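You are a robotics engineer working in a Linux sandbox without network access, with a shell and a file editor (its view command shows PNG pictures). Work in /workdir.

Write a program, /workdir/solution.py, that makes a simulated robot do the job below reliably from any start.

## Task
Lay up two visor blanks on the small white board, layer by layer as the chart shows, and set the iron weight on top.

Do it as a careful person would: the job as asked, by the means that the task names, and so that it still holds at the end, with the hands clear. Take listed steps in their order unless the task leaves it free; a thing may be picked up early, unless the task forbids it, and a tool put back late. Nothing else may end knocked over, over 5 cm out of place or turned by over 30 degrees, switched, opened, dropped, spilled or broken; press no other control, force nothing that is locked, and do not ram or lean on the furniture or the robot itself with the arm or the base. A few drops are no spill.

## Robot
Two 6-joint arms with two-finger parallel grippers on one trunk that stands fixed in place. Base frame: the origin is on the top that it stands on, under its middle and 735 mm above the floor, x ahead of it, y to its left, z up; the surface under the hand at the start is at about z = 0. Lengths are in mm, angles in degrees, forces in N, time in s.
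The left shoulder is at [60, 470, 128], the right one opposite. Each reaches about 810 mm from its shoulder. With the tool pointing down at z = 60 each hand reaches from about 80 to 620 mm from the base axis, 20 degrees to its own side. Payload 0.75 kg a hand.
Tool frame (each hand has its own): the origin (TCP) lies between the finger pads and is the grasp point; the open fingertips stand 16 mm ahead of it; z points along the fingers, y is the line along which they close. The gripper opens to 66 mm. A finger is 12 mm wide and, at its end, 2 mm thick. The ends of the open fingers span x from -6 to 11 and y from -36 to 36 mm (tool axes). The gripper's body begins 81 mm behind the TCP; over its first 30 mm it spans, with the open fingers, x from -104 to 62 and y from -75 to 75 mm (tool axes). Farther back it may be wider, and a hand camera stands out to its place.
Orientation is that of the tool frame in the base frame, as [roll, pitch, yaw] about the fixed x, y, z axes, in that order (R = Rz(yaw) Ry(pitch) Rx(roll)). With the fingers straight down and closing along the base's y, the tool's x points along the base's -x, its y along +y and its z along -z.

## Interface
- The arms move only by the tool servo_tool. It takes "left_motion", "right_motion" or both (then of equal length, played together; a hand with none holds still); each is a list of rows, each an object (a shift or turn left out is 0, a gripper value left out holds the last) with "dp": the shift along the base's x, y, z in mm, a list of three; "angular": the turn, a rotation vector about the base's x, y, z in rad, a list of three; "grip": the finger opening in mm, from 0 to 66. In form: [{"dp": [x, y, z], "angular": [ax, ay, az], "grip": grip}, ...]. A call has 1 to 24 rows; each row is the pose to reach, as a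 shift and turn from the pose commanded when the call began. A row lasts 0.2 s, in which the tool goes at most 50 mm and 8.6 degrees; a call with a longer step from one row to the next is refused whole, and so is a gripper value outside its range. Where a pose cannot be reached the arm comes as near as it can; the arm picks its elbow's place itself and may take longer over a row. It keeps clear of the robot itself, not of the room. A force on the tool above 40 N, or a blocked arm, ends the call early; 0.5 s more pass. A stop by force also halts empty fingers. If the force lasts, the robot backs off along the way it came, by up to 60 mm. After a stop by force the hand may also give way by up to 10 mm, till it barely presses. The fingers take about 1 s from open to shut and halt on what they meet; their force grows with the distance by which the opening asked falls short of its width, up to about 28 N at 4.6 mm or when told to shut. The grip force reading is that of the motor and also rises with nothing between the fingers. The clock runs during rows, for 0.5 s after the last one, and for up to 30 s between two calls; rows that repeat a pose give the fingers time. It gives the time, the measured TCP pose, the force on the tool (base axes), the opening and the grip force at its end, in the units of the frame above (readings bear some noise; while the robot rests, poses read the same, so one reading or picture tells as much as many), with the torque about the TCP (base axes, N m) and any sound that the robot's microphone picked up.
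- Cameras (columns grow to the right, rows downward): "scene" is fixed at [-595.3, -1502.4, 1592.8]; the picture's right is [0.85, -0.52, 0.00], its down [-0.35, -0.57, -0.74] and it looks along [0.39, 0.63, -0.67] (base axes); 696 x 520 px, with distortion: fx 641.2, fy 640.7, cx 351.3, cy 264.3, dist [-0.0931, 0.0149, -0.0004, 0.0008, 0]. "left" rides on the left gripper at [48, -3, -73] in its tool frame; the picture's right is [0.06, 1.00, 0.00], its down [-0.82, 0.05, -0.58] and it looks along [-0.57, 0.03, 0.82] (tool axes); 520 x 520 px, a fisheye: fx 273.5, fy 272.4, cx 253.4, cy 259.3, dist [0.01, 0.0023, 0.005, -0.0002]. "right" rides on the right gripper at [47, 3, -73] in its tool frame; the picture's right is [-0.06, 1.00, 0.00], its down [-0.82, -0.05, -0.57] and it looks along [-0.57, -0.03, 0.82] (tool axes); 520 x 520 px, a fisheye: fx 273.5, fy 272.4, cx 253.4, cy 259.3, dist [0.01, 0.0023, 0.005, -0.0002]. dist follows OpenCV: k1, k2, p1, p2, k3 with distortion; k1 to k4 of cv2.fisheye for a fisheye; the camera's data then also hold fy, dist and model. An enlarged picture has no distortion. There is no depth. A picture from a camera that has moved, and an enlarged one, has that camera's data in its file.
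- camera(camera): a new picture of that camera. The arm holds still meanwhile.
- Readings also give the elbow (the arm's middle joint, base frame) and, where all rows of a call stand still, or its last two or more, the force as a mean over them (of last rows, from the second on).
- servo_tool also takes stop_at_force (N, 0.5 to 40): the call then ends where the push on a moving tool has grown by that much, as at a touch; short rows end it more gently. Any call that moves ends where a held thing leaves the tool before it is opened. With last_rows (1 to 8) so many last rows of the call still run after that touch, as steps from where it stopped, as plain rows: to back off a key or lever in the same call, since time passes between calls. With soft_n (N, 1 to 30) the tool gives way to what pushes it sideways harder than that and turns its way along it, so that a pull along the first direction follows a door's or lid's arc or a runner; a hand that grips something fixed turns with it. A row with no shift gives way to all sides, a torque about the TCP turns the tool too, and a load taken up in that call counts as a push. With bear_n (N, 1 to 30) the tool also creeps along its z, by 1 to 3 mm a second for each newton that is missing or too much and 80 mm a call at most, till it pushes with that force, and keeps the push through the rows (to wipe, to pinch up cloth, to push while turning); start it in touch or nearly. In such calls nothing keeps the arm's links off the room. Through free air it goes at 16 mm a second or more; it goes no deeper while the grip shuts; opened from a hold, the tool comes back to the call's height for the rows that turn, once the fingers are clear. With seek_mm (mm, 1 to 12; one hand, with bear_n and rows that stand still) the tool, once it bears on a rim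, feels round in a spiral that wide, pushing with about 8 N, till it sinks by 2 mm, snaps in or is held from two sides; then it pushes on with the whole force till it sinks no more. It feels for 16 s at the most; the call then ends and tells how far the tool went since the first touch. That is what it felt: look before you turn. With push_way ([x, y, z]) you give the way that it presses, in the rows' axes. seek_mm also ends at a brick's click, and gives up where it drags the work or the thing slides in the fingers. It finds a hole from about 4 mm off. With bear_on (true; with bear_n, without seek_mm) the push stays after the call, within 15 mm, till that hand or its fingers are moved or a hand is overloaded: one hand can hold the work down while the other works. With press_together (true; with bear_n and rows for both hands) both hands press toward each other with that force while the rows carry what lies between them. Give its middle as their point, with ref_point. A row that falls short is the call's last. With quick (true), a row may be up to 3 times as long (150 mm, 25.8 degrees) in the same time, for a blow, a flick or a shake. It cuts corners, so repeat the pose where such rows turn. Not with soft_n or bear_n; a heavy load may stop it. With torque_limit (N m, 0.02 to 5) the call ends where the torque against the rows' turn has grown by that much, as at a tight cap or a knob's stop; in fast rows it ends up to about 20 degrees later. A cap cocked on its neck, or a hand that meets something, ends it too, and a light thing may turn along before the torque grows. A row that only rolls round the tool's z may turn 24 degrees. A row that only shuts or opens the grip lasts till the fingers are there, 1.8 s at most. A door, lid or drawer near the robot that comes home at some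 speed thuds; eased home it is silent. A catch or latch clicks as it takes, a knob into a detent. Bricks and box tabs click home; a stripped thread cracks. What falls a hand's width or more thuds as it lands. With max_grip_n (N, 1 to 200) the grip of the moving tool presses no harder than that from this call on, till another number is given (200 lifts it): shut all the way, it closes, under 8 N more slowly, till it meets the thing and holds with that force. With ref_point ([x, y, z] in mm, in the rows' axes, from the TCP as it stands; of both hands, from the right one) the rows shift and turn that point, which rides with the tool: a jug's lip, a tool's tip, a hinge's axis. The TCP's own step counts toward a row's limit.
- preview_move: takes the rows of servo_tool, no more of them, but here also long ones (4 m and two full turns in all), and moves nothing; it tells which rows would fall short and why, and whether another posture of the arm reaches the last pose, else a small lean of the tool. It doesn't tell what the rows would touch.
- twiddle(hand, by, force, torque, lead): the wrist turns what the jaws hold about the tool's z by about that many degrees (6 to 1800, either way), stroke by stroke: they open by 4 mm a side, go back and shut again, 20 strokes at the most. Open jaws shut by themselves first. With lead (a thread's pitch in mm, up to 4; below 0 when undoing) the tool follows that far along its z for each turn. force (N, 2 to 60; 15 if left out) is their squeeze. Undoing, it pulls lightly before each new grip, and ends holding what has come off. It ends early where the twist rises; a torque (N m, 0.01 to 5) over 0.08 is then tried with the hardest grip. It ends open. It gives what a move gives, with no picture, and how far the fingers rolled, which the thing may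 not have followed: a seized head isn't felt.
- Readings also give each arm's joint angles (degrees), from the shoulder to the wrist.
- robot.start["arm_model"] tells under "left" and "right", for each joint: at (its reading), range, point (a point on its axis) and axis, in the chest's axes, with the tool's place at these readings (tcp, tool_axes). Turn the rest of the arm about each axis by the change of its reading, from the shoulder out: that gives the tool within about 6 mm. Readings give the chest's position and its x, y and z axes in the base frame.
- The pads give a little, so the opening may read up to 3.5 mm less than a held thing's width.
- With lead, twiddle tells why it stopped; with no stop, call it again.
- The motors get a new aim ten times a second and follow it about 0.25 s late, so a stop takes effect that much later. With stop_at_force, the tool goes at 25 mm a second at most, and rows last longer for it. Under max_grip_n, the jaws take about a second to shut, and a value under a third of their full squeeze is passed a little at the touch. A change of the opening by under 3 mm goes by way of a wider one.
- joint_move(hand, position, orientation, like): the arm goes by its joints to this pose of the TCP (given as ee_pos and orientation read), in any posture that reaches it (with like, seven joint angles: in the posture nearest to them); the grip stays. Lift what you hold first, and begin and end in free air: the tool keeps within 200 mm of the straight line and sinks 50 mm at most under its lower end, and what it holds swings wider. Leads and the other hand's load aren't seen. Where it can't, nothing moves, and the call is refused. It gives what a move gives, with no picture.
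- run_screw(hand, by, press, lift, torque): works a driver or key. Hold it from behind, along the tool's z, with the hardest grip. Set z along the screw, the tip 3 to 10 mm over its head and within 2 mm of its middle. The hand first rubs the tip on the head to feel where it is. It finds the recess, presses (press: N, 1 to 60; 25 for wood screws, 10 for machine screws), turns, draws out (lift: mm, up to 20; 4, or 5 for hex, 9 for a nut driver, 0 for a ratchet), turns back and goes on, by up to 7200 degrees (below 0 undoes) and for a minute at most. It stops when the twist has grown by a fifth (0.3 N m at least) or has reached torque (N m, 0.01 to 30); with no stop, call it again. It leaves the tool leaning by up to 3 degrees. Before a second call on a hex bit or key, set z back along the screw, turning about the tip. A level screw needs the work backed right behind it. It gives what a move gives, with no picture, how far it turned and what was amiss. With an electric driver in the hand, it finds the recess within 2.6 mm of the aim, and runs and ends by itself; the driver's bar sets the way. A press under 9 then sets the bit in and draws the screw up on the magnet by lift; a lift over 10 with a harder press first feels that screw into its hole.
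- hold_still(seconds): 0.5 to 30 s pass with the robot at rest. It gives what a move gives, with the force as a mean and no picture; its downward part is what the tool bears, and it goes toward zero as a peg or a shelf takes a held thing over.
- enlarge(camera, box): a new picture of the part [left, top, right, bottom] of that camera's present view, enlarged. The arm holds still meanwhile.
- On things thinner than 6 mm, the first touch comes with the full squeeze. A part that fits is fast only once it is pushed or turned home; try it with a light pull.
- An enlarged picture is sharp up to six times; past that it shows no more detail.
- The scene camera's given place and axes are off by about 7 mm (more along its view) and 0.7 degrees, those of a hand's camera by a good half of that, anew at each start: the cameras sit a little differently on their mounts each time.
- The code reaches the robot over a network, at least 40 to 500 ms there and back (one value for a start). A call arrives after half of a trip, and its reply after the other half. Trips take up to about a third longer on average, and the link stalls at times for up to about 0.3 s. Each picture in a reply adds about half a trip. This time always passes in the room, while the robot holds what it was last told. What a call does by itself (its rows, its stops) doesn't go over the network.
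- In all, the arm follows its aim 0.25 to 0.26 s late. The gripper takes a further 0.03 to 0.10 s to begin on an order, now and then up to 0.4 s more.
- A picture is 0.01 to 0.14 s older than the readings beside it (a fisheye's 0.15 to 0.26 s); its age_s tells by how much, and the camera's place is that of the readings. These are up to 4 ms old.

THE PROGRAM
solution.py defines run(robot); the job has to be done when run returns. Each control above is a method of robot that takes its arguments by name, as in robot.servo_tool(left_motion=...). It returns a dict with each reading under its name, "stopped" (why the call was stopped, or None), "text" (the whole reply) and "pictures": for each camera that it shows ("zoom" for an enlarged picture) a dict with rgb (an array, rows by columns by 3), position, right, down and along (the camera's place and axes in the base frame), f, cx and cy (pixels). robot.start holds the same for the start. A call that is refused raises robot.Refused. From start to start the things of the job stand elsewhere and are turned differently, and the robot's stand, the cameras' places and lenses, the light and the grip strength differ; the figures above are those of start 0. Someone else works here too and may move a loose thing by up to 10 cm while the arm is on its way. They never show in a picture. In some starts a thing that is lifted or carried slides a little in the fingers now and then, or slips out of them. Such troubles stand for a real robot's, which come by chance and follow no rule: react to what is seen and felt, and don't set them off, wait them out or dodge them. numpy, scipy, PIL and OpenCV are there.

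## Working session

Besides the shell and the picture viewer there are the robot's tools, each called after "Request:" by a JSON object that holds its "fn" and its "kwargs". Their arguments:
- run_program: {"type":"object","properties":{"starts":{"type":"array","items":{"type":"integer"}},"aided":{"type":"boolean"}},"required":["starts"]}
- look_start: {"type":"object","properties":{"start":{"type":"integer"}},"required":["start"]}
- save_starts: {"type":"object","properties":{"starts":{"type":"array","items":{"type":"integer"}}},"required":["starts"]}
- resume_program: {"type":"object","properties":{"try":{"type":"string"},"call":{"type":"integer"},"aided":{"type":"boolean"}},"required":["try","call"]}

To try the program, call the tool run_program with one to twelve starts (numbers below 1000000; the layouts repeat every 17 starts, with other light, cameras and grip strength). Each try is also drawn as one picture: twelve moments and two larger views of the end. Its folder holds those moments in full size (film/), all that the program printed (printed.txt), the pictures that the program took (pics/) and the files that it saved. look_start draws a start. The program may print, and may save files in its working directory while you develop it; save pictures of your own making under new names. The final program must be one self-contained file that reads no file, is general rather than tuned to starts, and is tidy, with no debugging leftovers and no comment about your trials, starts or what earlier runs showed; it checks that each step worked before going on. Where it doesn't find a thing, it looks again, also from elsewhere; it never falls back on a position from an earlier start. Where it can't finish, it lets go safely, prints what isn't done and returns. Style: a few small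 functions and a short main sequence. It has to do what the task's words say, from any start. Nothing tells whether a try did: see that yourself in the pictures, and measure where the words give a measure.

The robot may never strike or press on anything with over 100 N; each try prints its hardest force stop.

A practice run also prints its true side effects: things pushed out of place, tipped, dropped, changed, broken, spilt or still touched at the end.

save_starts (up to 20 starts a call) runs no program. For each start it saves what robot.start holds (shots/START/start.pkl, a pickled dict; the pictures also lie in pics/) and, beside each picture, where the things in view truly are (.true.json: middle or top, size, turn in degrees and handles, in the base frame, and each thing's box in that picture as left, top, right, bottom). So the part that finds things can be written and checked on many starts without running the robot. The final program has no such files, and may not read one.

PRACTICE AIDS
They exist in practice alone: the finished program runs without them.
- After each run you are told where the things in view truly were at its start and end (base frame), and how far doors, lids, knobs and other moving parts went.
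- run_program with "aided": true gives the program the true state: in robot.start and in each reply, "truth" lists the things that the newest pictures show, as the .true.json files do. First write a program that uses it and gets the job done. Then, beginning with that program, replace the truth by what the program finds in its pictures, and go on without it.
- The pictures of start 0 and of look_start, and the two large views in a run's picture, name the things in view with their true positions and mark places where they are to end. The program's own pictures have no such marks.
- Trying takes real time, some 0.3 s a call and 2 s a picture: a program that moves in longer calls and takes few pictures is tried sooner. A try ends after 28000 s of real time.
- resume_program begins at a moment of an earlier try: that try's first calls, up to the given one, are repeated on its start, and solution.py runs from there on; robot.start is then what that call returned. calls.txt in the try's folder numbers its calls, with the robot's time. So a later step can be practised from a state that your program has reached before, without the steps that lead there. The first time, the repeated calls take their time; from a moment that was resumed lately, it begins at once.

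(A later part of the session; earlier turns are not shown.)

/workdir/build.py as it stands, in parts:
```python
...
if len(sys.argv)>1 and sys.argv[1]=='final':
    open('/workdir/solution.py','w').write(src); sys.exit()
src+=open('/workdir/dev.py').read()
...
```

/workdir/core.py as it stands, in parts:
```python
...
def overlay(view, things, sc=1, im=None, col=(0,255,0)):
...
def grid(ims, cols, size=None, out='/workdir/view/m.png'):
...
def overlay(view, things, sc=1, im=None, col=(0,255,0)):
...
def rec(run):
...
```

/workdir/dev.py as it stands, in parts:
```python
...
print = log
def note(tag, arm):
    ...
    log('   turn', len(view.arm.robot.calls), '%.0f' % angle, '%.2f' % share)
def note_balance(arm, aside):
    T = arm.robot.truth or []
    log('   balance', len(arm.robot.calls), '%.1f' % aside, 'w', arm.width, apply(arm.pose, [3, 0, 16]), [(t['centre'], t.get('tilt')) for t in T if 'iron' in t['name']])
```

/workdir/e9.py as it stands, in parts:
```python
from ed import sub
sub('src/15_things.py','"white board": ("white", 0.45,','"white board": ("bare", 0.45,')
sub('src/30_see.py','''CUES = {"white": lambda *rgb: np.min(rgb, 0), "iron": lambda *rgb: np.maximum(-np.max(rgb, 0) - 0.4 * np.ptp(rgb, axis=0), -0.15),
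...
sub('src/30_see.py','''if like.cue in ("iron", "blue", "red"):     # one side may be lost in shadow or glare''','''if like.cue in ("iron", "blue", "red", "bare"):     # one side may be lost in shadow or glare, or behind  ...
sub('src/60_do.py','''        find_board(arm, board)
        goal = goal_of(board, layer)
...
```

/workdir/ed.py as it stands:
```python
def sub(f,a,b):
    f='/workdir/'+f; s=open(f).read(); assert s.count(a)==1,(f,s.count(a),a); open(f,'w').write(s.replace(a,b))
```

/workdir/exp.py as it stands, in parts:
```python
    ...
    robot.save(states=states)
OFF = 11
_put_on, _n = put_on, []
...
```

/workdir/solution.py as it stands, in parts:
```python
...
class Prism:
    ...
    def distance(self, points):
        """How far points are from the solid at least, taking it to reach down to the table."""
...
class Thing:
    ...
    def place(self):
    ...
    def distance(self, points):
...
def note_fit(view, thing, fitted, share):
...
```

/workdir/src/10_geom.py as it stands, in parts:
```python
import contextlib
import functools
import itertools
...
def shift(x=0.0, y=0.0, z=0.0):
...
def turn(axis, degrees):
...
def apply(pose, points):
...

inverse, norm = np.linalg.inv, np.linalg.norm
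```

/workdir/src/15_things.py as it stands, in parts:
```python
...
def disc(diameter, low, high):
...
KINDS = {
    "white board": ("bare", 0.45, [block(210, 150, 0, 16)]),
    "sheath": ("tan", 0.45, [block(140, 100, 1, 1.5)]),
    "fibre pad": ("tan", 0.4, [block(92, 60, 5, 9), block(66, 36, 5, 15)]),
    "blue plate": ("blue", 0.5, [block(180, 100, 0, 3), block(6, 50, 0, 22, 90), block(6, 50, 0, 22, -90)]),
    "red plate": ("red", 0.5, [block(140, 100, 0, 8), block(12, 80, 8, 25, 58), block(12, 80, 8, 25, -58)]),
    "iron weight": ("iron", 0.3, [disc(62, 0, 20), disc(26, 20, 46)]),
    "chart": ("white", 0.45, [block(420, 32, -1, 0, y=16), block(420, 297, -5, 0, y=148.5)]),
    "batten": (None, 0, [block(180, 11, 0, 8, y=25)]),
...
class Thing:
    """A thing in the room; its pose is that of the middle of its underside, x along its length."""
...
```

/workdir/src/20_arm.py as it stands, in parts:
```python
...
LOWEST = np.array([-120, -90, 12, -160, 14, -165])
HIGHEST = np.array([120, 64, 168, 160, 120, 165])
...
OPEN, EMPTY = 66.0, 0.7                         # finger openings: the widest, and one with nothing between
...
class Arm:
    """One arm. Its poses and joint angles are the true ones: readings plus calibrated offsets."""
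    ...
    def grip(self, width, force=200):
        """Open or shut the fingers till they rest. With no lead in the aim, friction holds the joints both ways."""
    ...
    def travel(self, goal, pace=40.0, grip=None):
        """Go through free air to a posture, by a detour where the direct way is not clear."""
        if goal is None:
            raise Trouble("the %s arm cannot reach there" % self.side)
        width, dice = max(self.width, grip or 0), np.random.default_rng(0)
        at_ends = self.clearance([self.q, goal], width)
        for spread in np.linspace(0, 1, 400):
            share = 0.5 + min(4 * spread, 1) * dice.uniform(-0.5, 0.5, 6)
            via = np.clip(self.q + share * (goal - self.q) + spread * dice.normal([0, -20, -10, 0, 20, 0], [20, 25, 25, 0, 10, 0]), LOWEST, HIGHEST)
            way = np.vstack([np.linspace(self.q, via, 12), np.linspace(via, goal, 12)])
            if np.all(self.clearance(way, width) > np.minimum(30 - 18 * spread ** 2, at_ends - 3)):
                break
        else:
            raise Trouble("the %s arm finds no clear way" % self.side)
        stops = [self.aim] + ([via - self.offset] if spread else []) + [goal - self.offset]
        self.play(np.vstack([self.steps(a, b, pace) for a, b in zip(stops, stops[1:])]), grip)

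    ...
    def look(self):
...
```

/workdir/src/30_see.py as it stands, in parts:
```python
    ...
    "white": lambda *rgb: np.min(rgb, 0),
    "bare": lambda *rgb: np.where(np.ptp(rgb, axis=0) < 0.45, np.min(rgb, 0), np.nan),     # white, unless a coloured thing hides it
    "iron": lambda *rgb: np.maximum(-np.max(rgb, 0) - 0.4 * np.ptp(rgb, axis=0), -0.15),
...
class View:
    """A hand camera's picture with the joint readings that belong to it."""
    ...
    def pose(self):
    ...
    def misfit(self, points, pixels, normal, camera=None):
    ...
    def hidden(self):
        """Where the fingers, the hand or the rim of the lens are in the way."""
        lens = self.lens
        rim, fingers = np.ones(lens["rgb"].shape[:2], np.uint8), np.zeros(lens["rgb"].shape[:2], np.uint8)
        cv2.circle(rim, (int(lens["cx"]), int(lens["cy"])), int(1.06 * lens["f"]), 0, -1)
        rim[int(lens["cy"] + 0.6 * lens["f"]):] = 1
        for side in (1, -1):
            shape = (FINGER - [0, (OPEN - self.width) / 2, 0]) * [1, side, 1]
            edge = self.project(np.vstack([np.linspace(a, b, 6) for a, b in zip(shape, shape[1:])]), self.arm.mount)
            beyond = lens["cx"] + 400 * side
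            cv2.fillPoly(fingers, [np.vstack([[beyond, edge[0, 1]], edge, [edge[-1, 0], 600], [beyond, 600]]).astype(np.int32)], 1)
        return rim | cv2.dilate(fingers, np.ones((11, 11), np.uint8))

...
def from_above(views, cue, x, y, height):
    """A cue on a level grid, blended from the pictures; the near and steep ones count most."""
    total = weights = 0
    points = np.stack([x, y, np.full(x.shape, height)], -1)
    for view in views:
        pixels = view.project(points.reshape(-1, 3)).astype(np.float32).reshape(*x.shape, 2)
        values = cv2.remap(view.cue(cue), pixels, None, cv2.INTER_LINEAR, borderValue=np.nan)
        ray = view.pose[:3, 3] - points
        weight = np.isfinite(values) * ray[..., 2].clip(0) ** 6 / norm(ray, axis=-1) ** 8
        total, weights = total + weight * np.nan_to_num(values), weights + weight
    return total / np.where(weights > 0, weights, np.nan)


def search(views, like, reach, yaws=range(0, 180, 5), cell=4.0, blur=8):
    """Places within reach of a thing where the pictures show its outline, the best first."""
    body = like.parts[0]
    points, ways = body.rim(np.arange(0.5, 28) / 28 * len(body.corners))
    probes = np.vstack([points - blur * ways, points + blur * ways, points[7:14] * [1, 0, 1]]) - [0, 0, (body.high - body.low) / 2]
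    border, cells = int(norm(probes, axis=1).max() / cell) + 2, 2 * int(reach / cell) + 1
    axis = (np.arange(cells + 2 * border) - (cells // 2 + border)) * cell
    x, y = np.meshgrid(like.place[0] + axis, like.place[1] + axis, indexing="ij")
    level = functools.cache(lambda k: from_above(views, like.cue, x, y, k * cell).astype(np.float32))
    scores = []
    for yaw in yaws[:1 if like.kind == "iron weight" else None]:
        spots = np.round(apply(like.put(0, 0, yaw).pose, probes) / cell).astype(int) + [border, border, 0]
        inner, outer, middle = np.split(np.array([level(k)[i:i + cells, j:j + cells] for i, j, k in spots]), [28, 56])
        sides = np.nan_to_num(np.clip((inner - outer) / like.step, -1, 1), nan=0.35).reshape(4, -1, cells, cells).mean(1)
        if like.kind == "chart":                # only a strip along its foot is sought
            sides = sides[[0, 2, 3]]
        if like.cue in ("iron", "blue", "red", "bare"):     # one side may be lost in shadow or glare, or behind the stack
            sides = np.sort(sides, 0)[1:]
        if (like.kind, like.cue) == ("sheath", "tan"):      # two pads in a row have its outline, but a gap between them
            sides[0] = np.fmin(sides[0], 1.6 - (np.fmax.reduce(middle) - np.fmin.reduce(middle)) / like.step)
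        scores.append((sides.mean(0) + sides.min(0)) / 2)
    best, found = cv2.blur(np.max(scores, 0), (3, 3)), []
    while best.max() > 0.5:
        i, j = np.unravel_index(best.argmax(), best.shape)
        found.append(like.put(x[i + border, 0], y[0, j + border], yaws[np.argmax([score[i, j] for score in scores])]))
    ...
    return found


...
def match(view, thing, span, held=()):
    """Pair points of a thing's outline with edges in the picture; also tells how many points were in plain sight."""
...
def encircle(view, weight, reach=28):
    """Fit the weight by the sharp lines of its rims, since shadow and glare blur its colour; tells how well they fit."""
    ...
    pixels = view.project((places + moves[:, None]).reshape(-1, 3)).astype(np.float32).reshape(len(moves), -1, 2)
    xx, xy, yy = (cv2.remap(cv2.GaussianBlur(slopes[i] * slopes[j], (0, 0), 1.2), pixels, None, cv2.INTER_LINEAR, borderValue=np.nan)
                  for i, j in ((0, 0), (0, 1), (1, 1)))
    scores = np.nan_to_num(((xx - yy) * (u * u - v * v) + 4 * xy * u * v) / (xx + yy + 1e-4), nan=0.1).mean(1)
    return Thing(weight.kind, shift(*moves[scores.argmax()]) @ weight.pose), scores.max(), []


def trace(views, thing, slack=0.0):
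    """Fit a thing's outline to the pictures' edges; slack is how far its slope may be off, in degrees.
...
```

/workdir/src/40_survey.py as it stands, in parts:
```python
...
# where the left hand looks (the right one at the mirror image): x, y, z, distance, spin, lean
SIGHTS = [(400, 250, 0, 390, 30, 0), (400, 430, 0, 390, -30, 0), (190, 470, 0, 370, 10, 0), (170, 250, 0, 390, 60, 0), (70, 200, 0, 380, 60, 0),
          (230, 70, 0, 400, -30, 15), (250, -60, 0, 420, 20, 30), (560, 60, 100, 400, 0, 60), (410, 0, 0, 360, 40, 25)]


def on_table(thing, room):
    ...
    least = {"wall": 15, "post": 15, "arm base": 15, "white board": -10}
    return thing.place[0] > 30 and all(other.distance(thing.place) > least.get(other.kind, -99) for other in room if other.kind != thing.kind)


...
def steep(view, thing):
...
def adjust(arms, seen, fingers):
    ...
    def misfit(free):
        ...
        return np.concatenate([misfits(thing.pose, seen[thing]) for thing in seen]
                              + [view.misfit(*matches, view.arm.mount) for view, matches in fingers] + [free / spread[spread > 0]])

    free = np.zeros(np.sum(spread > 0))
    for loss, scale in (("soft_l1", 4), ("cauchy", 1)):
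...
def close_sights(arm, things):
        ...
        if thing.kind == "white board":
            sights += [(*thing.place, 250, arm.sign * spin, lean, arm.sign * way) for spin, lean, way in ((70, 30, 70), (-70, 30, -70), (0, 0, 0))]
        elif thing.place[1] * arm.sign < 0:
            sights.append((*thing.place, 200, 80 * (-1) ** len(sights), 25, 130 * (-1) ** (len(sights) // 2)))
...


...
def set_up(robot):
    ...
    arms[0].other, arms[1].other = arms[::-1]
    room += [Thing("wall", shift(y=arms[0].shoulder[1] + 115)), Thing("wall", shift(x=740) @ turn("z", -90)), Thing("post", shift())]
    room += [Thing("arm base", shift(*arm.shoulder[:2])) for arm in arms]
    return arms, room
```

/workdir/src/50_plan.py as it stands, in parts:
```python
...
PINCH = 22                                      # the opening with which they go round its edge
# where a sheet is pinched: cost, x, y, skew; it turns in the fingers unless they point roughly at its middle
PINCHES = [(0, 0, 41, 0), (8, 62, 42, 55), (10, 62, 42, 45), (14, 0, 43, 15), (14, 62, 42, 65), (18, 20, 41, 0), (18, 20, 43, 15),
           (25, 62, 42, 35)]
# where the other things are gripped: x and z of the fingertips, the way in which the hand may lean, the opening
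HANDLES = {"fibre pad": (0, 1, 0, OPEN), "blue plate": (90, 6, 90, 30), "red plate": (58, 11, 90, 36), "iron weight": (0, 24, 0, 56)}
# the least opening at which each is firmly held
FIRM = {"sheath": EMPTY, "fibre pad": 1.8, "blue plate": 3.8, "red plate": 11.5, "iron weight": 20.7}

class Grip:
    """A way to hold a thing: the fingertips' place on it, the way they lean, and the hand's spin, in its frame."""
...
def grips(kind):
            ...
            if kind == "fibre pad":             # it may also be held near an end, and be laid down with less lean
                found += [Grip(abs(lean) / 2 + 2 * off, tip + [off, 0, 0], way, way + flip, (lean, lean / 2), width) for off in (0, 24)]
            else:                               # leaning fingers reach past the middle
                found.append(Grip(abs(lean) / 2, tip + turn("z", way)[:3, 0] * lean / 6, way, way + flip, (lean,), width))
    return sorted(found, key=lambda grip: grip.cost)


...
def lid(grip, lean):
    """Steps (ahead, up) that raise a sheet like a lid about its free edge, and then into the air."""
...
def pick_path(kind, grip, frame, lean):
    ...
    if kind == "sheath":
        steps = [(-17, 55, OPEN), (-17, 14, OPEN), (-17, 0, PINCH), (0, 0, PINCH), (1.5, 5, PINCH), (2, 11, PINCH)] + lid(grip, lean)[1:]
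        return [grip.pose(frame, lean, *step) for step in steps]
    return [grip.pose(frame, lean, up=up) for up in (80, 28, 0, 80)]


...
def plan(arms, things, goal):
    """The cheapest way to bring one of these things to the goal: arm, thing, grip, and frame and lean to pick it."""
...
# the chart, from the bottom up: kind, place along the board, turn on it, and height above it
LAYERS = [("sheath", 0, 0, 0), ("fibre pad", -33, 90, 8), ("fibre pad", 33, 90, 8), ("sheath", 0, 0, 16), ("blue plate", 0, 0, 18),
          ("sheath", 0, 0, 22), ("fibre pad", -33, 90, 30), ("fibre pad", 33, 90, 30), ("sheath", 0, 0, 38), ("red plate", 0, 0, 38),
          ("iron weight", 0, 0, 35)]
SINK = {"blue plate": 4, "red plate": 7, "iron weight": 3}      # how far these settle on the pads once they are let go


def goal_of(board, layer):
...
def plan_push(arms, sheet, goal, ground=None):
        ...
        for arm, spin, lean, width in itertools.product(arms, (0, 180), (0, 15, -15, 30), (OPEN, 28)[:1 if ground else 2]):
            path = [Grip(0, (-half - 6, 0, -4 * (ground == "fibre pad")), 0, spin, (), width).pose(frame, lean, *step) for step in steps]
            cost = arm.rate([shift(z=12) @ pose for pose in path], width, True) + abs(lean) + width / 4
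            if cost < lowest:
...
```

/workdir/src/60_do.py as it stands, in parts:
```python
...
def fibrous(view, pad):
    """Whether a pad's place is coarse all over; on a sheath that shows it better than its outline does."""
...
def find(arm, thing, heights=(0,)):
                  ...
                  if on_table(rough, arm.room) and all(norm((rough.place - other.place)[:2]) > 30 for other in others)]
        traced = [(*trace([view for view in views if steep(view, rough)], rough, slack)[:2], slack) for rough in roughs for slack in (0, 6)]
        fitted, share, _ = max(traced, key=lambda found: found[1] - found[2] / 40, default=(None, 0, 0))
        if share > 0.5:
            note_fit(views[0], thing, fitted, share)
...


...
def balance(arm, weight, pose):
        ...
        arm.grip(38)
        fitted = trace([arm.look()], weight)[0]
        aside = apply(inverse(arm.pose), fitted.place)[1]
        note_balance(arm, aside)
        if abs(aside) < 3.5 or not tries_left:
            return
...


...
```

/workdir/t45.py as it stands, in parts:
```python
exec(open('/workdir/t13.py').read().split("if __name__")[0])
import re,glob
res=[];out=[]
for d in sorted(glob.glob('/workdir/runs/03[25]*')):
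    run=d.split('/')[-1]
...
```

View /workdir/view/m.png

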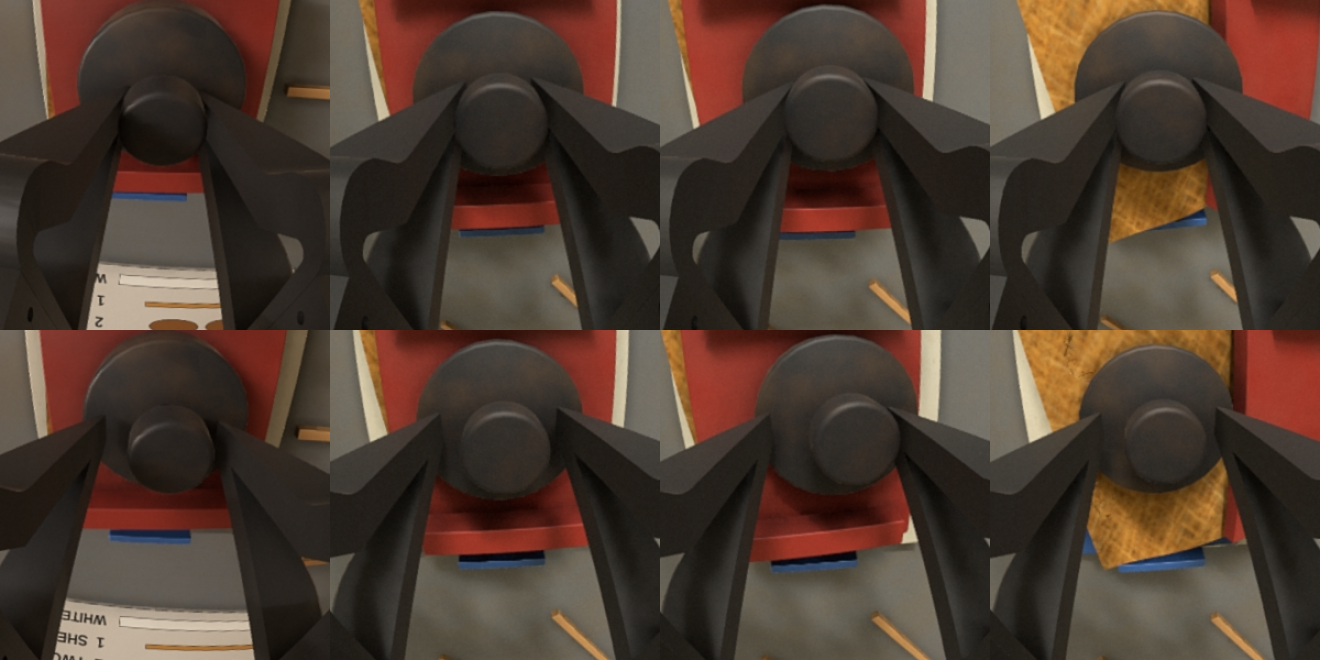

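```bash
cd /workdir; cat > t54.py <<'E'
exec(open('/workdir/core.py').read())
KINDS['knob']=('iron',0.3,[disc(26,-1,0)])
ims=[]
for run,calls in (('037_start38',(528,)),('037_start43',(454,)),('038_start43',(16,43))):
    R=rec(run); st=R['states'][-1]
    for c in calls:
        call=R['calls'][c-1]; side=call['kw']['camera']; p=call['rep']['pictures'][side]; p['rgb']=cv2.imread(p['file'])[:,:,::-1]
        a=Arm.__new__(Arm); a.__dict__.update([x for x in st['arms'] if x['side']==side][0]); a.room=[]; a.note(call['rep']); v=View(a,p)
        board=[Thing(k,q) for k,q in st['room'] if k=='white board'][0]
        goal=goal_of(board,LAYERS[-1]); goal[:2,3]=apply(a.pose,[3,0,16])[:2]
        for dz in (44,46,48):
            k,sc,_=encircle(v,Thing('knob',goal@shift(z=dz)),12)
            print(run,c,dz,apply(inverse(a.pose),k.place),'%.2f'%sc)
        k,sc,_=encircle(v,Thing('knob',goal@shift(z=46)),12)
        ims.append(overlay(v,[k])[130:430,110:410])
grid(ims,4,330)
E
python3 t54.py
```

```text
Traceback (most recent call last):
  File "/workdir/t54.py", line 8, in <module>
    a=Arm.__new__(Arm); a.__dict__.update([x for x in st['arms'] if x['side']==side][0]); a.room=[]; a.note(call['rep']); v=View(a,p)
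                                                                                                     ~~~~~~^^^^^^^^^^^^^
  File "/workdir/src/20_arm.py", line 42, in note
    self.reading = np.array(reply[self.side + "_joint angles"])[JOINTS]
                            ~~~~~^^^^^^^^^^^^^^^^^^^^^^^^^^^^^
KeyError: 'left_joint angles'
```

View /workdir/view/m.png

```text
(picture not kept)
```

```bash
cd /workdir; sed -i "s/a.note(call\['rep'\])/a.note(R['calls'][c-2]['rep'])/" t54.py; python3 t54.py
```

```text
037_start38 528 44 [ 2.01  1.94 -0.73] 0.62
037_start38 528 46 [ 3.03  2.91 -2.74] 0.58
037_start38 528 48 [ 5.02  2.84 -4.74] 0.54
037_start43 454 44 [ 1.78  1.36 -0.11] 0.70
037_start43 454 46 [ 4.31  1.12 -1.71] 0.73
037_start43 454 48 [ 4.64  1.13 -3.68] 0.69
038_start43 16 44 [5.09 6.41 0.36] 0.55
038_start43 16 46 [ 4.32  8.35 -1.79] 0.53
038_start43 16 48 [ 7.14  6.71 -3.34] 0.55
038_start43 43 44 [ 3.11  2.97 -0.74] 0.60
038_start43 43 46 [ 5.65  2.73 -2.31] 0.59
038_start43 43 48 [ 4.41  0.21 -4.56] 0.57
```

View /workdir/view/m.png

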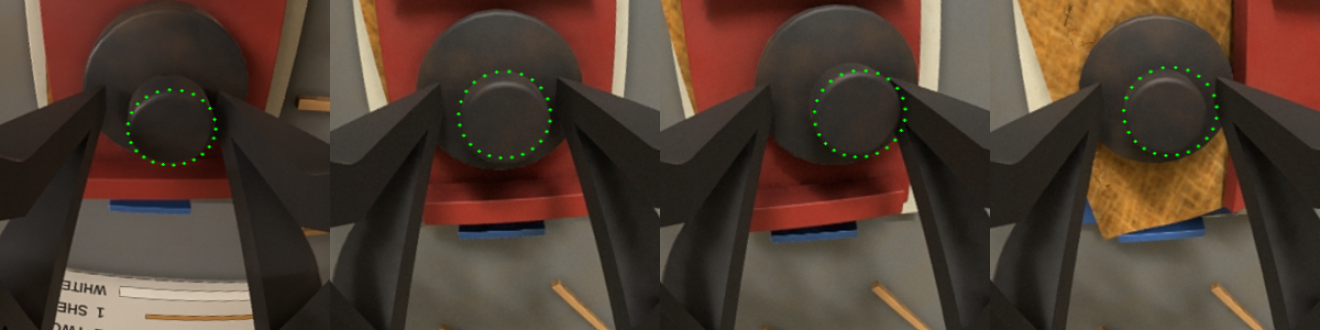

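```bash
cd /workdir; python3 - <<'E'
s=open('t54.py').read()
a=s.index("        for dz in"); b=s.index("        ims.append")
s=s[:a]+'''        fits=[]
        for tilt in (-9,-6,-3,0,3,6,9):
            P=goal.copy(); P[:3,:3]=Rotation.from_rotvec(np.radians(tilt)*a.pose[:3,0]*[1,1,0]).as_matrix()@P[:3,:3]
            k,sc,_=encircle(v,Thing('iron weight',P),12); fits.append((sc,tilt,k))
        print(run,c,['%d: %.2f %.1f'%(t,sc,apply(inverse(a.pose)@k.pose,[0,0,46])[1]) for sc,t,k in fits])
        k=max(fits)[2]
'''+s[b:]
open('t55.py','w').write(s)
E
python3 t55.py
```

```text
037_start38 528 ['-9: 0.52 1.7', '-6: 0.52 2.1', '-3: 0.54 2.5', '0: 0.53 2.9', '3: 0.53 3.3', '6: 0.51 3.7', '9: 0.46 4.1']
037_start43 454 ['-9: 0.48 -0.4', '-6: 0.51 0.5', '-3: 0.52 -1.0', '0: 0.55 -0.9', '3: 0.54 2.4', '6: 0.53 1.4', '9: 0.49 2.9']
038_start43 16 ['-9: 0.41 -2.6', '-6: 0.43 0.0', '-3: 0.45 1.0', '0: 0.49 3.4', '3: 0.49 4.3', '6: 0.52 5.9', '9: 0.53 7.7']
038_start43 43 ['-9: 0.36 -1.9', '-6: 0.36 -0.4', '-3: 0.39 -1.6', '0: 0.38 -0.6', '3: 0.40 2.3', '6: 0.43 3.3', '9: 0.43 2.9']
```

```bash
cd /workdir; cat > e10.py <<'E'
from ed import sub
sub('src/15_things.py','''    "chart": ("white"''','''    "knob": ("iron", 0.3, [disc(25, 44, 45)]),
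    "chart": ("white"''')
sub('src/60_do.py','''        fitted = trace([arm.look()], weight)[0]
        aside = apply(inverse(arm.pose), fitted.place)[1]
        note_balance(arm, aside)
''','''        knob, fit, _ = encircle(arm.look(), Thing("knob", weight.pose), 12)
        aside = apply(inverse(arm.pose) @ knob.pose, [0, 0, 45])[1]
        note_balance(arm, aside, fit)
''')
sub('dev.py','def note_balance(arm, aside):','def note_balance(arm, aside, fit):')
sub('dev.py',"'%.1f' % aside, 'w'","'%.1f' % aside, 'fit %.2f' % fit, 'w'")
E
python3 e10.py; python3 build.py 037_start43 10
```

```text
resume at call 439
```

Request:
{"fn": "resume_program", "kwargs": {"try": "037_start43", "call": 439, "aided": true}}

```text
start 43: the program ran to its end; ended at 1077 s after 41 calls; force stops 0; side effects: none; picture: runs/039_start43/film.png
truly, at the start (base frame, mm): sheath piece middle [255.0, 245.0, 7.0], its own corners [[305.0, 176.0, 12.0], [305.0, 315.0, 12.0], [207.0, 316.0, 1.0], [206.0, 174.0, 1.0]], 100% lying open; sheath piece middle [255.0, 415.0, 7.0], its own corners [[305.0, 345.0, 12.0], [304.0, 485.0, 12.0], [205.0, 485.0, 1.0], [204.0, 344.0, 1.0]], 100% lying open; sheath piece middle [395.0, 245.0, 7.0], its own corners [[445.0, 174.0, 12.0], [443.0, 315.0, 12.0], [346.0, 315.0, 1.0], [346.0, 175.0, 1.0]], 100% lying open; sheath piece middle [395.0, 415.0, 7.0], its own corners [[445.0, 345.0, 12.0], [444.0, 485.0, 12.0], [344.0, 486.0, 1.0], [344.0, 345.0, 1.0]], 100% lying open; fibre pad middle [430.0, 110.0, 7.0]; fibre pad middle [430.0, 15.0, 7.0]; fibre pad middle [430.0, -80.0, 7.0]; fibre pad middle [405.0, -176.0, 7.0]; blue parting plate middle [172.0, -261.0, 11.0], turned -8.0 degrees; red press plate middle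 [515.0, -349.0, 13.0], turned -167.0 degrees; iron weight middle [192.0, -381.0, 23.0], turned -162.0 degrees; small white board middle [211.0, -22.0, 8.0], turned 57.0 degrees; layer chart middle [623.0, -3.0, 133.0], turned -91.0 degrees
truly, at the end (base frame, mm): sheath piece middle [211.0, -22.0, 27.0], its own corners [[218.0, -107.0, 27.0], [290.0, 11.0, 26.0], [207.0, 64.0, 26.0], [132.0, -57.0, 27.0]], 100% lying open; sheath piece middle [207.0, -23.0, 33.0], its own corners [[210.0, 63.0, 32.0], [125.0, -49.0, 33.0], [204.0, -109.0, 33.0], [291.0, 1.0, 32.0]], 100% lying open; sheath piece middle [213.0, -23.0, 17.0], its own corners [[210.0, -110.0, 17.0], [294.0, 2.0, 17.0], [217.0, 62.0, 17.0], [133.0, -48.0, 17.0]], 100% lying open; sheath piece middle [218.0, -17.0, 42.0], its own corners [[204.0, 67.0, 39.0], [143.0, -57.0, 42.0], [233.0, -103.0, 45.0], [294.0, 24.0, 43.0]], 100% lying open; fibre pad middle [231.0, 4.0, 37.0]; fibre pad middle [195.0, -51.0, 38.0]; fibre pad middle [229.0, 5.0, 22.0]; blue parting plate middle [213.0, -23.0, 38.0], turned 57.0 degrees; red press plate middle [207.0, -17.0, 56.0], turned 58.0 degrees; iron weight middle [212.0, -20.0, 75.0], turned -134.0 degrees; small white board middle [211.0, -22.0, 8.0], turned 57.0 degrees
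```

```bash
cd /workdir; cat runs/039*/dev.txt; python3 t28.py 039 | tail -1; sed -i 's/^OFF = 11/OFF = -13/' exp.py; python3 build.py 037_start43 10
```

```text
LAYER 10
TAKE iron weight right [ 195. -380.    0.] [ 1.7  0.  25. ] 0 180 10
   fit 4 iron weight 0.88 moved [1. 0.] 0.0 err iron w [4. 1. 0.] -18.0
   down 5 tip [ 194.3 -381.5   24.8] w 56.1 [0.2, 1.0, 5.7] 0.1 
   shut 7 tip [ 194.2 -380.9   25.3] w 21.6 [0.9, 0.2, 0.4] 28.6 
   up 8 tip [ 194.6 -382.   104.2] w 21.3 [1.8, 0.4, -11.7] 29.1 
   set 13 tip [202.7 -15.8  79.2] w 21.3 [3.5, 10.6, 1.5] 29.2 
   balance 15 8.5 fit 0.54 w 38.5 [202.4 -15.8  78.7] [([199.0, -13.0, 74.0], 7)]
   balance 22 6.1 fit 0.59 w 37.6 [206.1 -19.   79.8] [([205.0, -16.0, 74.0], 6)]
   balance 32 0.6 fit 0.76 w 37.8 [210.9 -20.   81.6] [([212.0, -20.0, 75.0], 2)]
   fit 36 white board 1.00 moved [-1.   0.3] 0.0 err white  [ 0.3  1.7 -0. ] 0.1
   fit 38 iron weight 0.77 moved [ 0. -0.] -0.0 err iron w [-1.4  1.3 -0. ] 11.1
   SEEN [-0.   1.7 -0. ] 0.0 TRUE off goal [-0.3 -0.1  0. ] yaw -11.1 tilt 0.0
DONE
  40 sh [0, -2, 17] fi [32, 0, 22] sh [0, 0, 27] sh [-3, 3, 33] bl [0, -2, 38] sh [8, -3, 42] re [2, 6, 56] t2 ir [2, 0, 75] t2
resume at call 439
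```

Request:
{"fn": "resume_program", "kwargs": {"try": "037_start43", "call": 439, "aided": true}}

```text
start 43: the program ran to its end; ended at 1066 s after 31 calls; force stops 0; side effects: none; picture: runs/040_start43/film.png
truly, at the start (base frame, mm): sheath piece middle [255.0, 245.0, 7.0], its own corners [[305.0, 176.0, 12.0], [305.0, 315.0, 12.0], [207.0, 316.0, 1.0], [206.0, 174.0, 1.0]], 100% lying open; sheath piece middle [255.0, 415.0, 7.0], its own corners [[305.0, 345.0, 12.0], [304.0, 485.0, 12.0], [205.0, 485.0, 1.0], [204.0, 344.0, 1.0]], 100% lying open; sheath piece middle [395.0, 245.0, 7.0], its own corners [[445.0, 174.0, 12.0], [443.0, 315.0, 12.0], [346.0, 315.0, 1.0], [346.0, 175.0, 1.0]], 100% lying open; sheath piece middle [395.0, 415.0, 7.0], its own corners [[445.0, 345.0, 12.0], [444.0, 485.0, 12.0], [344.0, 486.0, 1.0], [344.0, 345.0, 1.0]], 100% lying open; fibre pad middle [430.0, 110.0, 7.0]; fibre pad middle [430.0, 15.0, 7.0]; fibre pad middle [430.0, -80.0, 7.0]; fibre pad middle [405.0, -176.0, 7.0]; blue parting plate middle [172.0, -261.0, 11.0], turned -8.0 degrees; red press plate middle [515.0, -349.0, 13.0], turned -167.0 degrees; iron weight middle [192.0, -381.0, 23.0], turned -162.0 degrees; small white board middle [211.0, -22.0, 8.0], turned 57.0 degrees; layer chart middle [623.0, -3.0, 133.0], turned -91.0 degrees
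truly, at the end (base frame, mm): sheath piece middle [210.0, -22.0, 26.0], its own corners [[217.0, -107.0, 23.0], [289.0, 11.0, 22.0], [207.0, 64.0, 29.0], [131.0, -57.0, 30.0]], 100% lying open; sheath piece middle [207.0, -23.0, 33.0], its own corners [[210.0, 63.0, 35.0], [124.0, -48.0, 37.0], [203.0, -108.0, 30.0], [291.0, 1.0, 28.0]], 100% lying open; sheath piece middle [213.0, -23.0, 17.0], its own corners [[210.0, -110.0, 17.0], [294.0, 2.0, 17.0], [217.0, 62.0, 17.0], [132.0, -48.0, 17.0]], 100% lying open; sheath piece middle [219.0, -18.0, 42.0], its own corners [[205.0, 66.0, 47.0], [144.0, -58.0, 48.0], [233.0, -104.0, 36.0], [295.0, 23.0, 35.0]], 100% lying open; fibre pad middle [194.0, -51.0, 37.0]; fibre pad middle [229.0, 5.0, 21.0]; blue parting plate middle [213.0, -23.0, 38.0], turned 57.0 degrees; red press plate middle [217.0, -23.0, 55.0], turned 57.0 degrees; iron weight middle [222.0, -25.0, 74.0], turned -135.0 degrees; small white board middle [211.0, -22.0, 8.0], turned 57.0 degrees
```

```bash
cd /workdir; cat runs/040*/dev.txt; python3 t28.py 040 | tail -1
```

```text
LAYER 10
TAKE iron weight right [ 195. -380.    0.] [ 1.7  0.  25. ] 0 180 10
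   fit 4 iron weight 0.87 moved [1. 1.] 0.0 err iron w [4. 2. 0.] -18.0
   down 5 tip [ 194.5 -379.7   24. ] w 56.1 [-0.1, 1.0, 5.6] 0.1 
   shut 7 tip [ 194.5 -380.4   25.2] w 21.6 [1.2, 0.1, 0.4] 28.6 
   up 8 tip [ 194.7 -380.6  104.2] w 21.6 [1.7, 0.5, -11.6] 29.1 
   set 13 tip [222.8 -28.5  78.9] w 21.6 [1.1, 2.9, 3.6] 29.2 
   balance 15 -7.2 fit 0.57 w 38.5 [222.5 -29.2  79. ] [([228.0, -31.0, 74.0], 9)]
   balance 22 -3.2 fit 0.67 w 37.8 [218.  -26.1  78.9] [([221.0, -25.0, 74.0], 7)]
   fit 26 white board 1.00 moved [-0.  -0.2] -0.0 err white  [ 1.2  2.2 -0. ] 0.1
   fit 28 iron weight 0.70 moved [-2.5  2. ] -0.0 err iron w [-0.2  2.   4. ] 12.1
   SEEN [  2.5 -10.   -0. ] 0.0 TRUE off goal [  0.9 -11.3  -4. ] yaw -12.1 tilt 0.0
DONE
  30 sh [0, -2, 17] fi [32, 0, 21] sh [-1, 1, 26] sh [-3, 3, 33] bl [0, -2, 38] t4 sh [8, -5, 42] re [2, -6, 55] t7 ir [3, -11, 74] t7
```

```bash
cd /workdir; sed -i 's/if abs(aside) < 3.5 or not tries_left/if abs(aside) < 3 or not tries_left/' src/60_do.py; awk 'length>125 {print FILENAME":"FNR": "length}' src/*.py | tr '\n' ' '; echo; grep -n "note(\"\|note_\|\.score\|\.cost = low" src/*.py; cat ed.py; python3 -m pyflakes --version; python3 -m pycodestyle --version
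```

```text
src/20_arm.py:38: 126 src/20_arm.py:182: 148 src/30_see.py:10: 132 src/30_see.py:68: 131 src/30_see.py:99: 131 src/30_see.py:163: 133 src/40_survey.py:8: 144 src/40_survey.py:15: 142 src/40_survey.py:73: 131 src/40_survey.py:100: 147 src/40_survey.py:136: 133 src/50_plan.py:9: 130 src/50_plan.py:12: 133 src/50_plan.py:37: 126 src/50_plan.py:46: 136 src/50_plan.py:69: 137 src/50_plan.py:89: 129 src/50_plan.py:128: 131 src/50_plan.py:129: 133 src/50_plan.py:171: 137 src/60_do.py:35: 126 src/60_do.py:57: 140 src/60_do.py:129: 130 
src/30_see.py:120:        found[-1].score = best.max()
src/50_plan.py:113:    plan.cost = lowest
src/50_plan.py:175:    plan_push.cost = lowest
src/60_do.py:15:        note_fit(view, thing, thing, fibrous(view, thing))
src/60_do.py:18:    note_fit(view, thing, fitted, share)
src/60_do.py:27:    note_still(view, board, len(points), clear)
src/60_do.py:38:    note_turn(view, *max(fits))
src/60_do.py:60:            note_fit(views[0], thing, fitted, share)
src/60_do.py:95:        note("under", arm)
src/60_do.py:100:        note("down", arm)
src/60_do.py:103:    note("shut", arm)
src/60_do.py:109:    note("up", arm)
src/60_do.py:134:        note_balance(arm, aside, fit)
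src/60_do.py:147:    note("set", arm)
src/60_do.py:216:    note("behind", arm)
src/60_do.py:218:    note("pushed", arm)
src/60_do.py:247:    note_plan(*chosen)
src/60_do.py:278:        note_goal(arm, thing, goal)
def sub(f,a,b):
    f='/workdir/'+f; s=open(f).read(); assert s.count(a)==1,(f,s.count(a),a); open(f,'w').write(s.replace(a,b))
python3.13: No module named pyflakes
python3.13: No module named pycodestyle
```

```bash
cd /workdir; cat > e11.py <<'E'
from ed import sub
sub('src/10_geom.py','import contextlib\n','''"""Lay up two visor blanks on the white board and weigh them down.

The hand cameras first survey the table, which also calibrates both arms. Then each layer of the chart is
picked up, laid on the stack, looked at, and put right if need be.
"""
import contextlib
''')
sub('src/10_geom.py','''inverse, norm = np.linalg.inv, np.linalg.norm

''','''inverse, norm = np.linalg.inv, np.linalg.norm
''')
sub('src/20_arm.py','''            via = np.clip(self.q + share * (goal - self.q) + spread * dice.normal([0, -20, -10, 0, 20, 0], [20, 25, 25, 0, 10, 0]), LOWEST, HIGHEST)
''','''            detour = spread * dice.normal([0, -20, -10, 0, 20, 0], [20, 25, 25, 0, 10, 0])
            via = np.clip(self.q + share * (goal - self.q) + detour, LOWEST, HIGHEST)
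''')
sub('src/30_see.py','''np.nan),     # white, unless a coloured thing hides it''','''np.nan),     # white, where no colour hides it''')
sub('src/30_see.py','''            cv2.fillPoly(fingers, [np.vstack([[beyond, edge[0, 1]], edge, [edge[-1, 0], 600], [beyond, 600]]).astype(np.int32)], 1)
''','''            area = np.vstack([[beyond, edge[0, 1]], edge, [edge[-1, 0], 600], [beyond, 600]])
            cv2.fillPoly(fingers, [area.astype(np.int32)], 1)
''')
sub('src/30_see.py','''    total = weights = 0
''','''    total = weights = np.zeros(x.shape)
''')
sub('src/30_see.py','''    probes = np.vstack([points - blur * ways, points + blur * ways, points[7:14] * [1, 0, 1]]) - [0, 0, (body.high - body.low) / 2]
''','''    points[:, 2] = (body.low + body.high) / 2
    probes = np.vstack([points - blur * ways, points + blur * ways, points[7:14] * [1, 0, 1]])
''')
sub('src/30_see.py','''    xx, xy, yy = (cv2.remap(cv2.GaussianBlur(slopes[i] * slopes[j], (0, 0), 1.2), pixels, None, cv2.INTER_LINEAR, borderValue=np.nan)
                  for i, j in ((0, 0), (0, 1), (1, 1)))
''','''    products = [cv2.GaussianBlur(slopes[i] * slopes[j], (0, 0), 1.2) for i, j in ((0, 0), (0, 1), (1, 1))]
    xx, xy, yy = (cv2.remap(product, pixels, None, cv2.INTER_LINEAR, borderValue=np.nan) for product in products)
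''')
sub('src/40_survey.py','''SIGHTS = [(400, 250, 0, 390, 30, 0), (400, 430, 0, 390, -30, 0), (190, 470, 0, 370, 10, 0), (170, 250, 0, 390, 60, 0), (70, 200, 0, 380, 60, 0),
          (230, 70, 0, 400, -30, 15), (250, -60, 0, 420, 20, 30), (560, 60, 100, 400, 0, 60), (410, 0, 0, 360, 40, 25)]
''','''SIGHTS = [(400, 250, 0, 390, 30, 0), (400, 430, 0, 390, -30, 0), (190, 470, 0, 370, 10, 0),
          (170, 250, 0, 390, 60, 0), (70, 200, 0, 380, 60, 0), (230, 70, 0, 400, -30, 15),
          (250, -60, 0, 420, 20, 30), (560, 60, 100, 400, 0, 60), (410, 0, 0, 360, 40, 25)]
''')
sub('src/40_survey.py','''    return thing.place[0] > 30 and all(other.distance(thing.place) > least.get(other.kind, -99) for other in room if other.kind != thing.kind)
''','''    others = [other for other in room if other.kind in least and other.kind != thing.kind]
    return thing.place[0] > 30 and all(other.distance(thing.place) > least[other.kind] for other in others)
''')
sub('src/40_survey.py','''                              + [view.misfit(*matches, view.arm.mount) for view, matches in fingers] + [free / spread[spread > 0]])
''','''                              + [view.misfit(*matches, view.arm.mount) for view, matches in fingers]
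                              + [free / spread[spread > 0]])
''')
sub('src/40_survey.py','''            sights += [(*thing.place, 250, arm.sign * spin, lean, arm.sign * way) for spin, lean, way in ((70, 30, 70), (-70, 30, -70), (0, 0, 0))]
''','''            sights += [(*thing.place, 250, arm.sign * way, lean, arm.sign * way) for way, lean in ((70, 30), (-70, 30), (0, 0))]
''')
sub('src/40_survey.py','''    room += [Thing("wall", shift(y=arms[0].shoulder[1] + 115)), Thing("wall", shift(x=740) @ turn("z", -90)), Thing("post", shift())]
    room += [Thing("arm base", shift(*arm.shoulder[:2])) for arm in arms]
''','''    room += [Thing("wall", shift(y=arms[0].shoulder[1] + 115)), Thing("wall", shift(x=740) @ turn("z", -90))]
    room += [Thing("post", shift())] + [Thing("arm base", shift(*arm.shoulder[:2])) for arm in arms]
''')
sub('src/50_plan.py','''PINCHES = [(0, 0, 41, 0), (8, 62, 42, 55), (10, 62, 42, 45), (14, 0, 43, 15), (14, 62, 42, 65), (18, 20, 41, 0), (18, 20, 43, 15),
           (25, 62, 42, 35)]
''','''PINCHES = [(0, 0, 41, 0), (8, 62, 42, 55), (10, 62, 42, 45), (14, 0, 43, 15),
           (14, 62, 42, 65), (18, 20, 41, 0), (18, 20, 43, 15), (25, 62, 42, 35)]
''')
sub('src/50_plan.py','''HANDLES = {"fibre pad": (0, 1, 0, OPEN), "blue plate": (90, 6, 90, 30), "red plate": (58, 11, 90, 36), "iron weight": (0, 24, 0, 56)}
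''','''HANDLES = {"fibre pad": (0, 1, 0, OPEN), "blue plate": (90, 6, 90, 30),
           "red plate": (58, 11, 90, 36), "iron weight": (0, 24, 0, 56)}
''')
sub('src/50_plan.py','''                found += [Grip(abs(lean) / 2 + 2 * off, tip + [off, 0, 0], way, way + flip, (lean, lean / 2), width) for off in (0, 24)]
''','''                found += [Grip(abs(lean) / 2 + 2 * off, tip + [off, 0, 0], way, way + flip, (lean, lean / 2), width)
                          for off in (0, 24)]
''')
sub('src/50_plan.py','''        steps = [(-17, 55, OPEN), (-17, 14, OPEN), (-17, 0, PINCH), (0, 0, PINCH), (1.5, 5, PINCH), (2, 11, PINCH)] + lid(grip, lean)[1:]
        return [grip.pose(frame, lean, *step) for step in steps]
''','''        steps = [(-17, 55, OPEN), (-17, 14, OPEN), (-17, 0, PINCH), (0, 0, PINCH), (1.5, 5, PINCH), (2, 11, PINCH)]
        return [grip.pose(frame, lean, *step) for step in steps + lid(grip, lean)[1:]]
''')
sub('src/50_plan.py','''LAYERS = [("sheath", 0, 0, 0), ("fibre pad", -33, 90, 8), ("fibre pad", 33, 90, 8), ("sheath", 0, 0, 16), ("blue plate", 0, 0, 18),
          ("sheath", 0, 0, 22), ("fibre pad", -33, 90, 30), ("fibre pad", 33, 90, 30), ("sheath", 0, 0, 38), ("red plate", 0, 0, 38),
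          ("iron weight", 0, 0, 35)]
''','''LAYERS = [("sheath", 0, 0, 0), ("fibre pad", -33, 90, 8), ("fibre pad", 33, 90, 8), ("sheath", 0, 0, 16),
          ("blue plate", 0, 0, 18),
          ("sheath", 0, 0, 22), ("fibre pad", -33, 90, 30), ("fibre pad", 33, 90, 30), ("sheath", 0, 0, 38),
          ("red plate", 0, 0, 38), ("iron weight", 0, 0, 35)]
''')
sub('src/50_plan.py','''            path = [Grip(0, (-half - 6, 0, -4 * (ground == "fibre pad")), 0, spin, (), width).pose(frame, lean, *step) for step in steps]
''','''            grip = Grip(0, (-half - 6, 0, -4 * (ground == "fibre pad")), 0, spin, (), width)
            path = [grip.pose(frame, lean, *step) for step in steps]
''')
sub('src/60_do.py','''        traced = [(*trace([view for view in views if steep(view, rough)], rough, slack)[:2], slack) for rough in roughs for slack in (0, 6)]
''','''        traced = [(*trace([view for view in views if steep(view, rough)], rough, slack)[:2], slack)
                  for rough in roughs for slack in (0, 6)]
''')
sub('src/60_do.py','''        note_fit(view, thing, thing, fibrous(view, thing))
        return''','''        note_fit(view, thing, thing, fibrous(view, thing))
        return''')
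sub('build.py',"""    open('/workdir/solution.py','w').write(src); sys.exit()""","""    import re
    src=''.join(l for l in src.splitlines(True) if not re.match(r'\\s*(note(_\\w+)?\\(|found\\[-1\\]\\.score =|plan(_push)?\\.cost =)',l))
    compile(src,'s','exec'); open('/workdir/solution.py','w').write(src); sys.exit()""")
E
python3 e11.py; python3 build.py final; wc solution.py; awk 'length>130 {print FNR": "length}' solution.py; grep -n "note" solution.py; python3 - <<'E'
# crude check for unused names
import ast,re
src=open('/workdir/solution.py').read(); t=ast.parse(src)
names=[n.name for n in ast.walk(t) if isinstance(n,(ast.FunctionDef,ast.ClassDef))]+[x.id for n in t.body if isinstance(n,ast.Assign) for x in ast.walk(n) if isinstance(x,ast.Name) and isinstance(x.ctx,ast.Store)]
print([n for n in names if len(re.findall(r'\b'+n+r'\b',src))<2])
E
python3 t34.py 035_start40 | cut -c1-200
```

```text
 1210  8178 61739 solution.py
205:        self.note(robot.start)
215:        self.note(self.robot.joint_move(hand=side, position=start[side + "_ee_pos"], orientation=start[side + "_orientation"],
218:    def note(self, reply):
290:            self.note(reply)
['run']
035_start40 [9, 9, 5, 10]
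 stage 1 0.95 [('wh', 10), ('sh', 5), ('sh', 5), ('sh', 4), ('sh', 3), ('bl', 5), ('re', 5)] [ 0.2  0.1  0.3 -0.8  1.3 -2.9] [ 1.7  1.4 -1.7 -3.4  1.7  1.7]
  13 white  [-9. -1.  0.] 2.0 | sheath [-5.86  2.75 -0.51] 5.2 | sheath [-5.11  3.75 -0.51] -0.4 | sheath [-8.36  1.   -0.51] 4.8 | sheath [-8.61  1.25 -0.51] 5.0 | fibre  [-4.5  4.   0. ] -5.0 | fibr
 stage 2 0.95 [('wh', 18), ('sh', 14), ('sh', 9), ('sh', 7), ('sh', 8), ('bl', 13), ('re', 6)] [ 0.3  0.1  0.3 -0.9  1.2 -3.1] [ 1.6  0.4 -0.2 -3.4  0.8  1.6]
  white  [-7.32  1.28  0.  ] -0.0 | sheath [-6.85  1.24 -1.47] -0.1 | sheath [-5.42  2.22 -3.13] -0.3 | sheath [-6.59  1.5  -2.17] 0.1 | sheath [-5.35  1.02 -1.29] 0.3 | blue p [-4.38 -0.97  0.  ] 0.9
```

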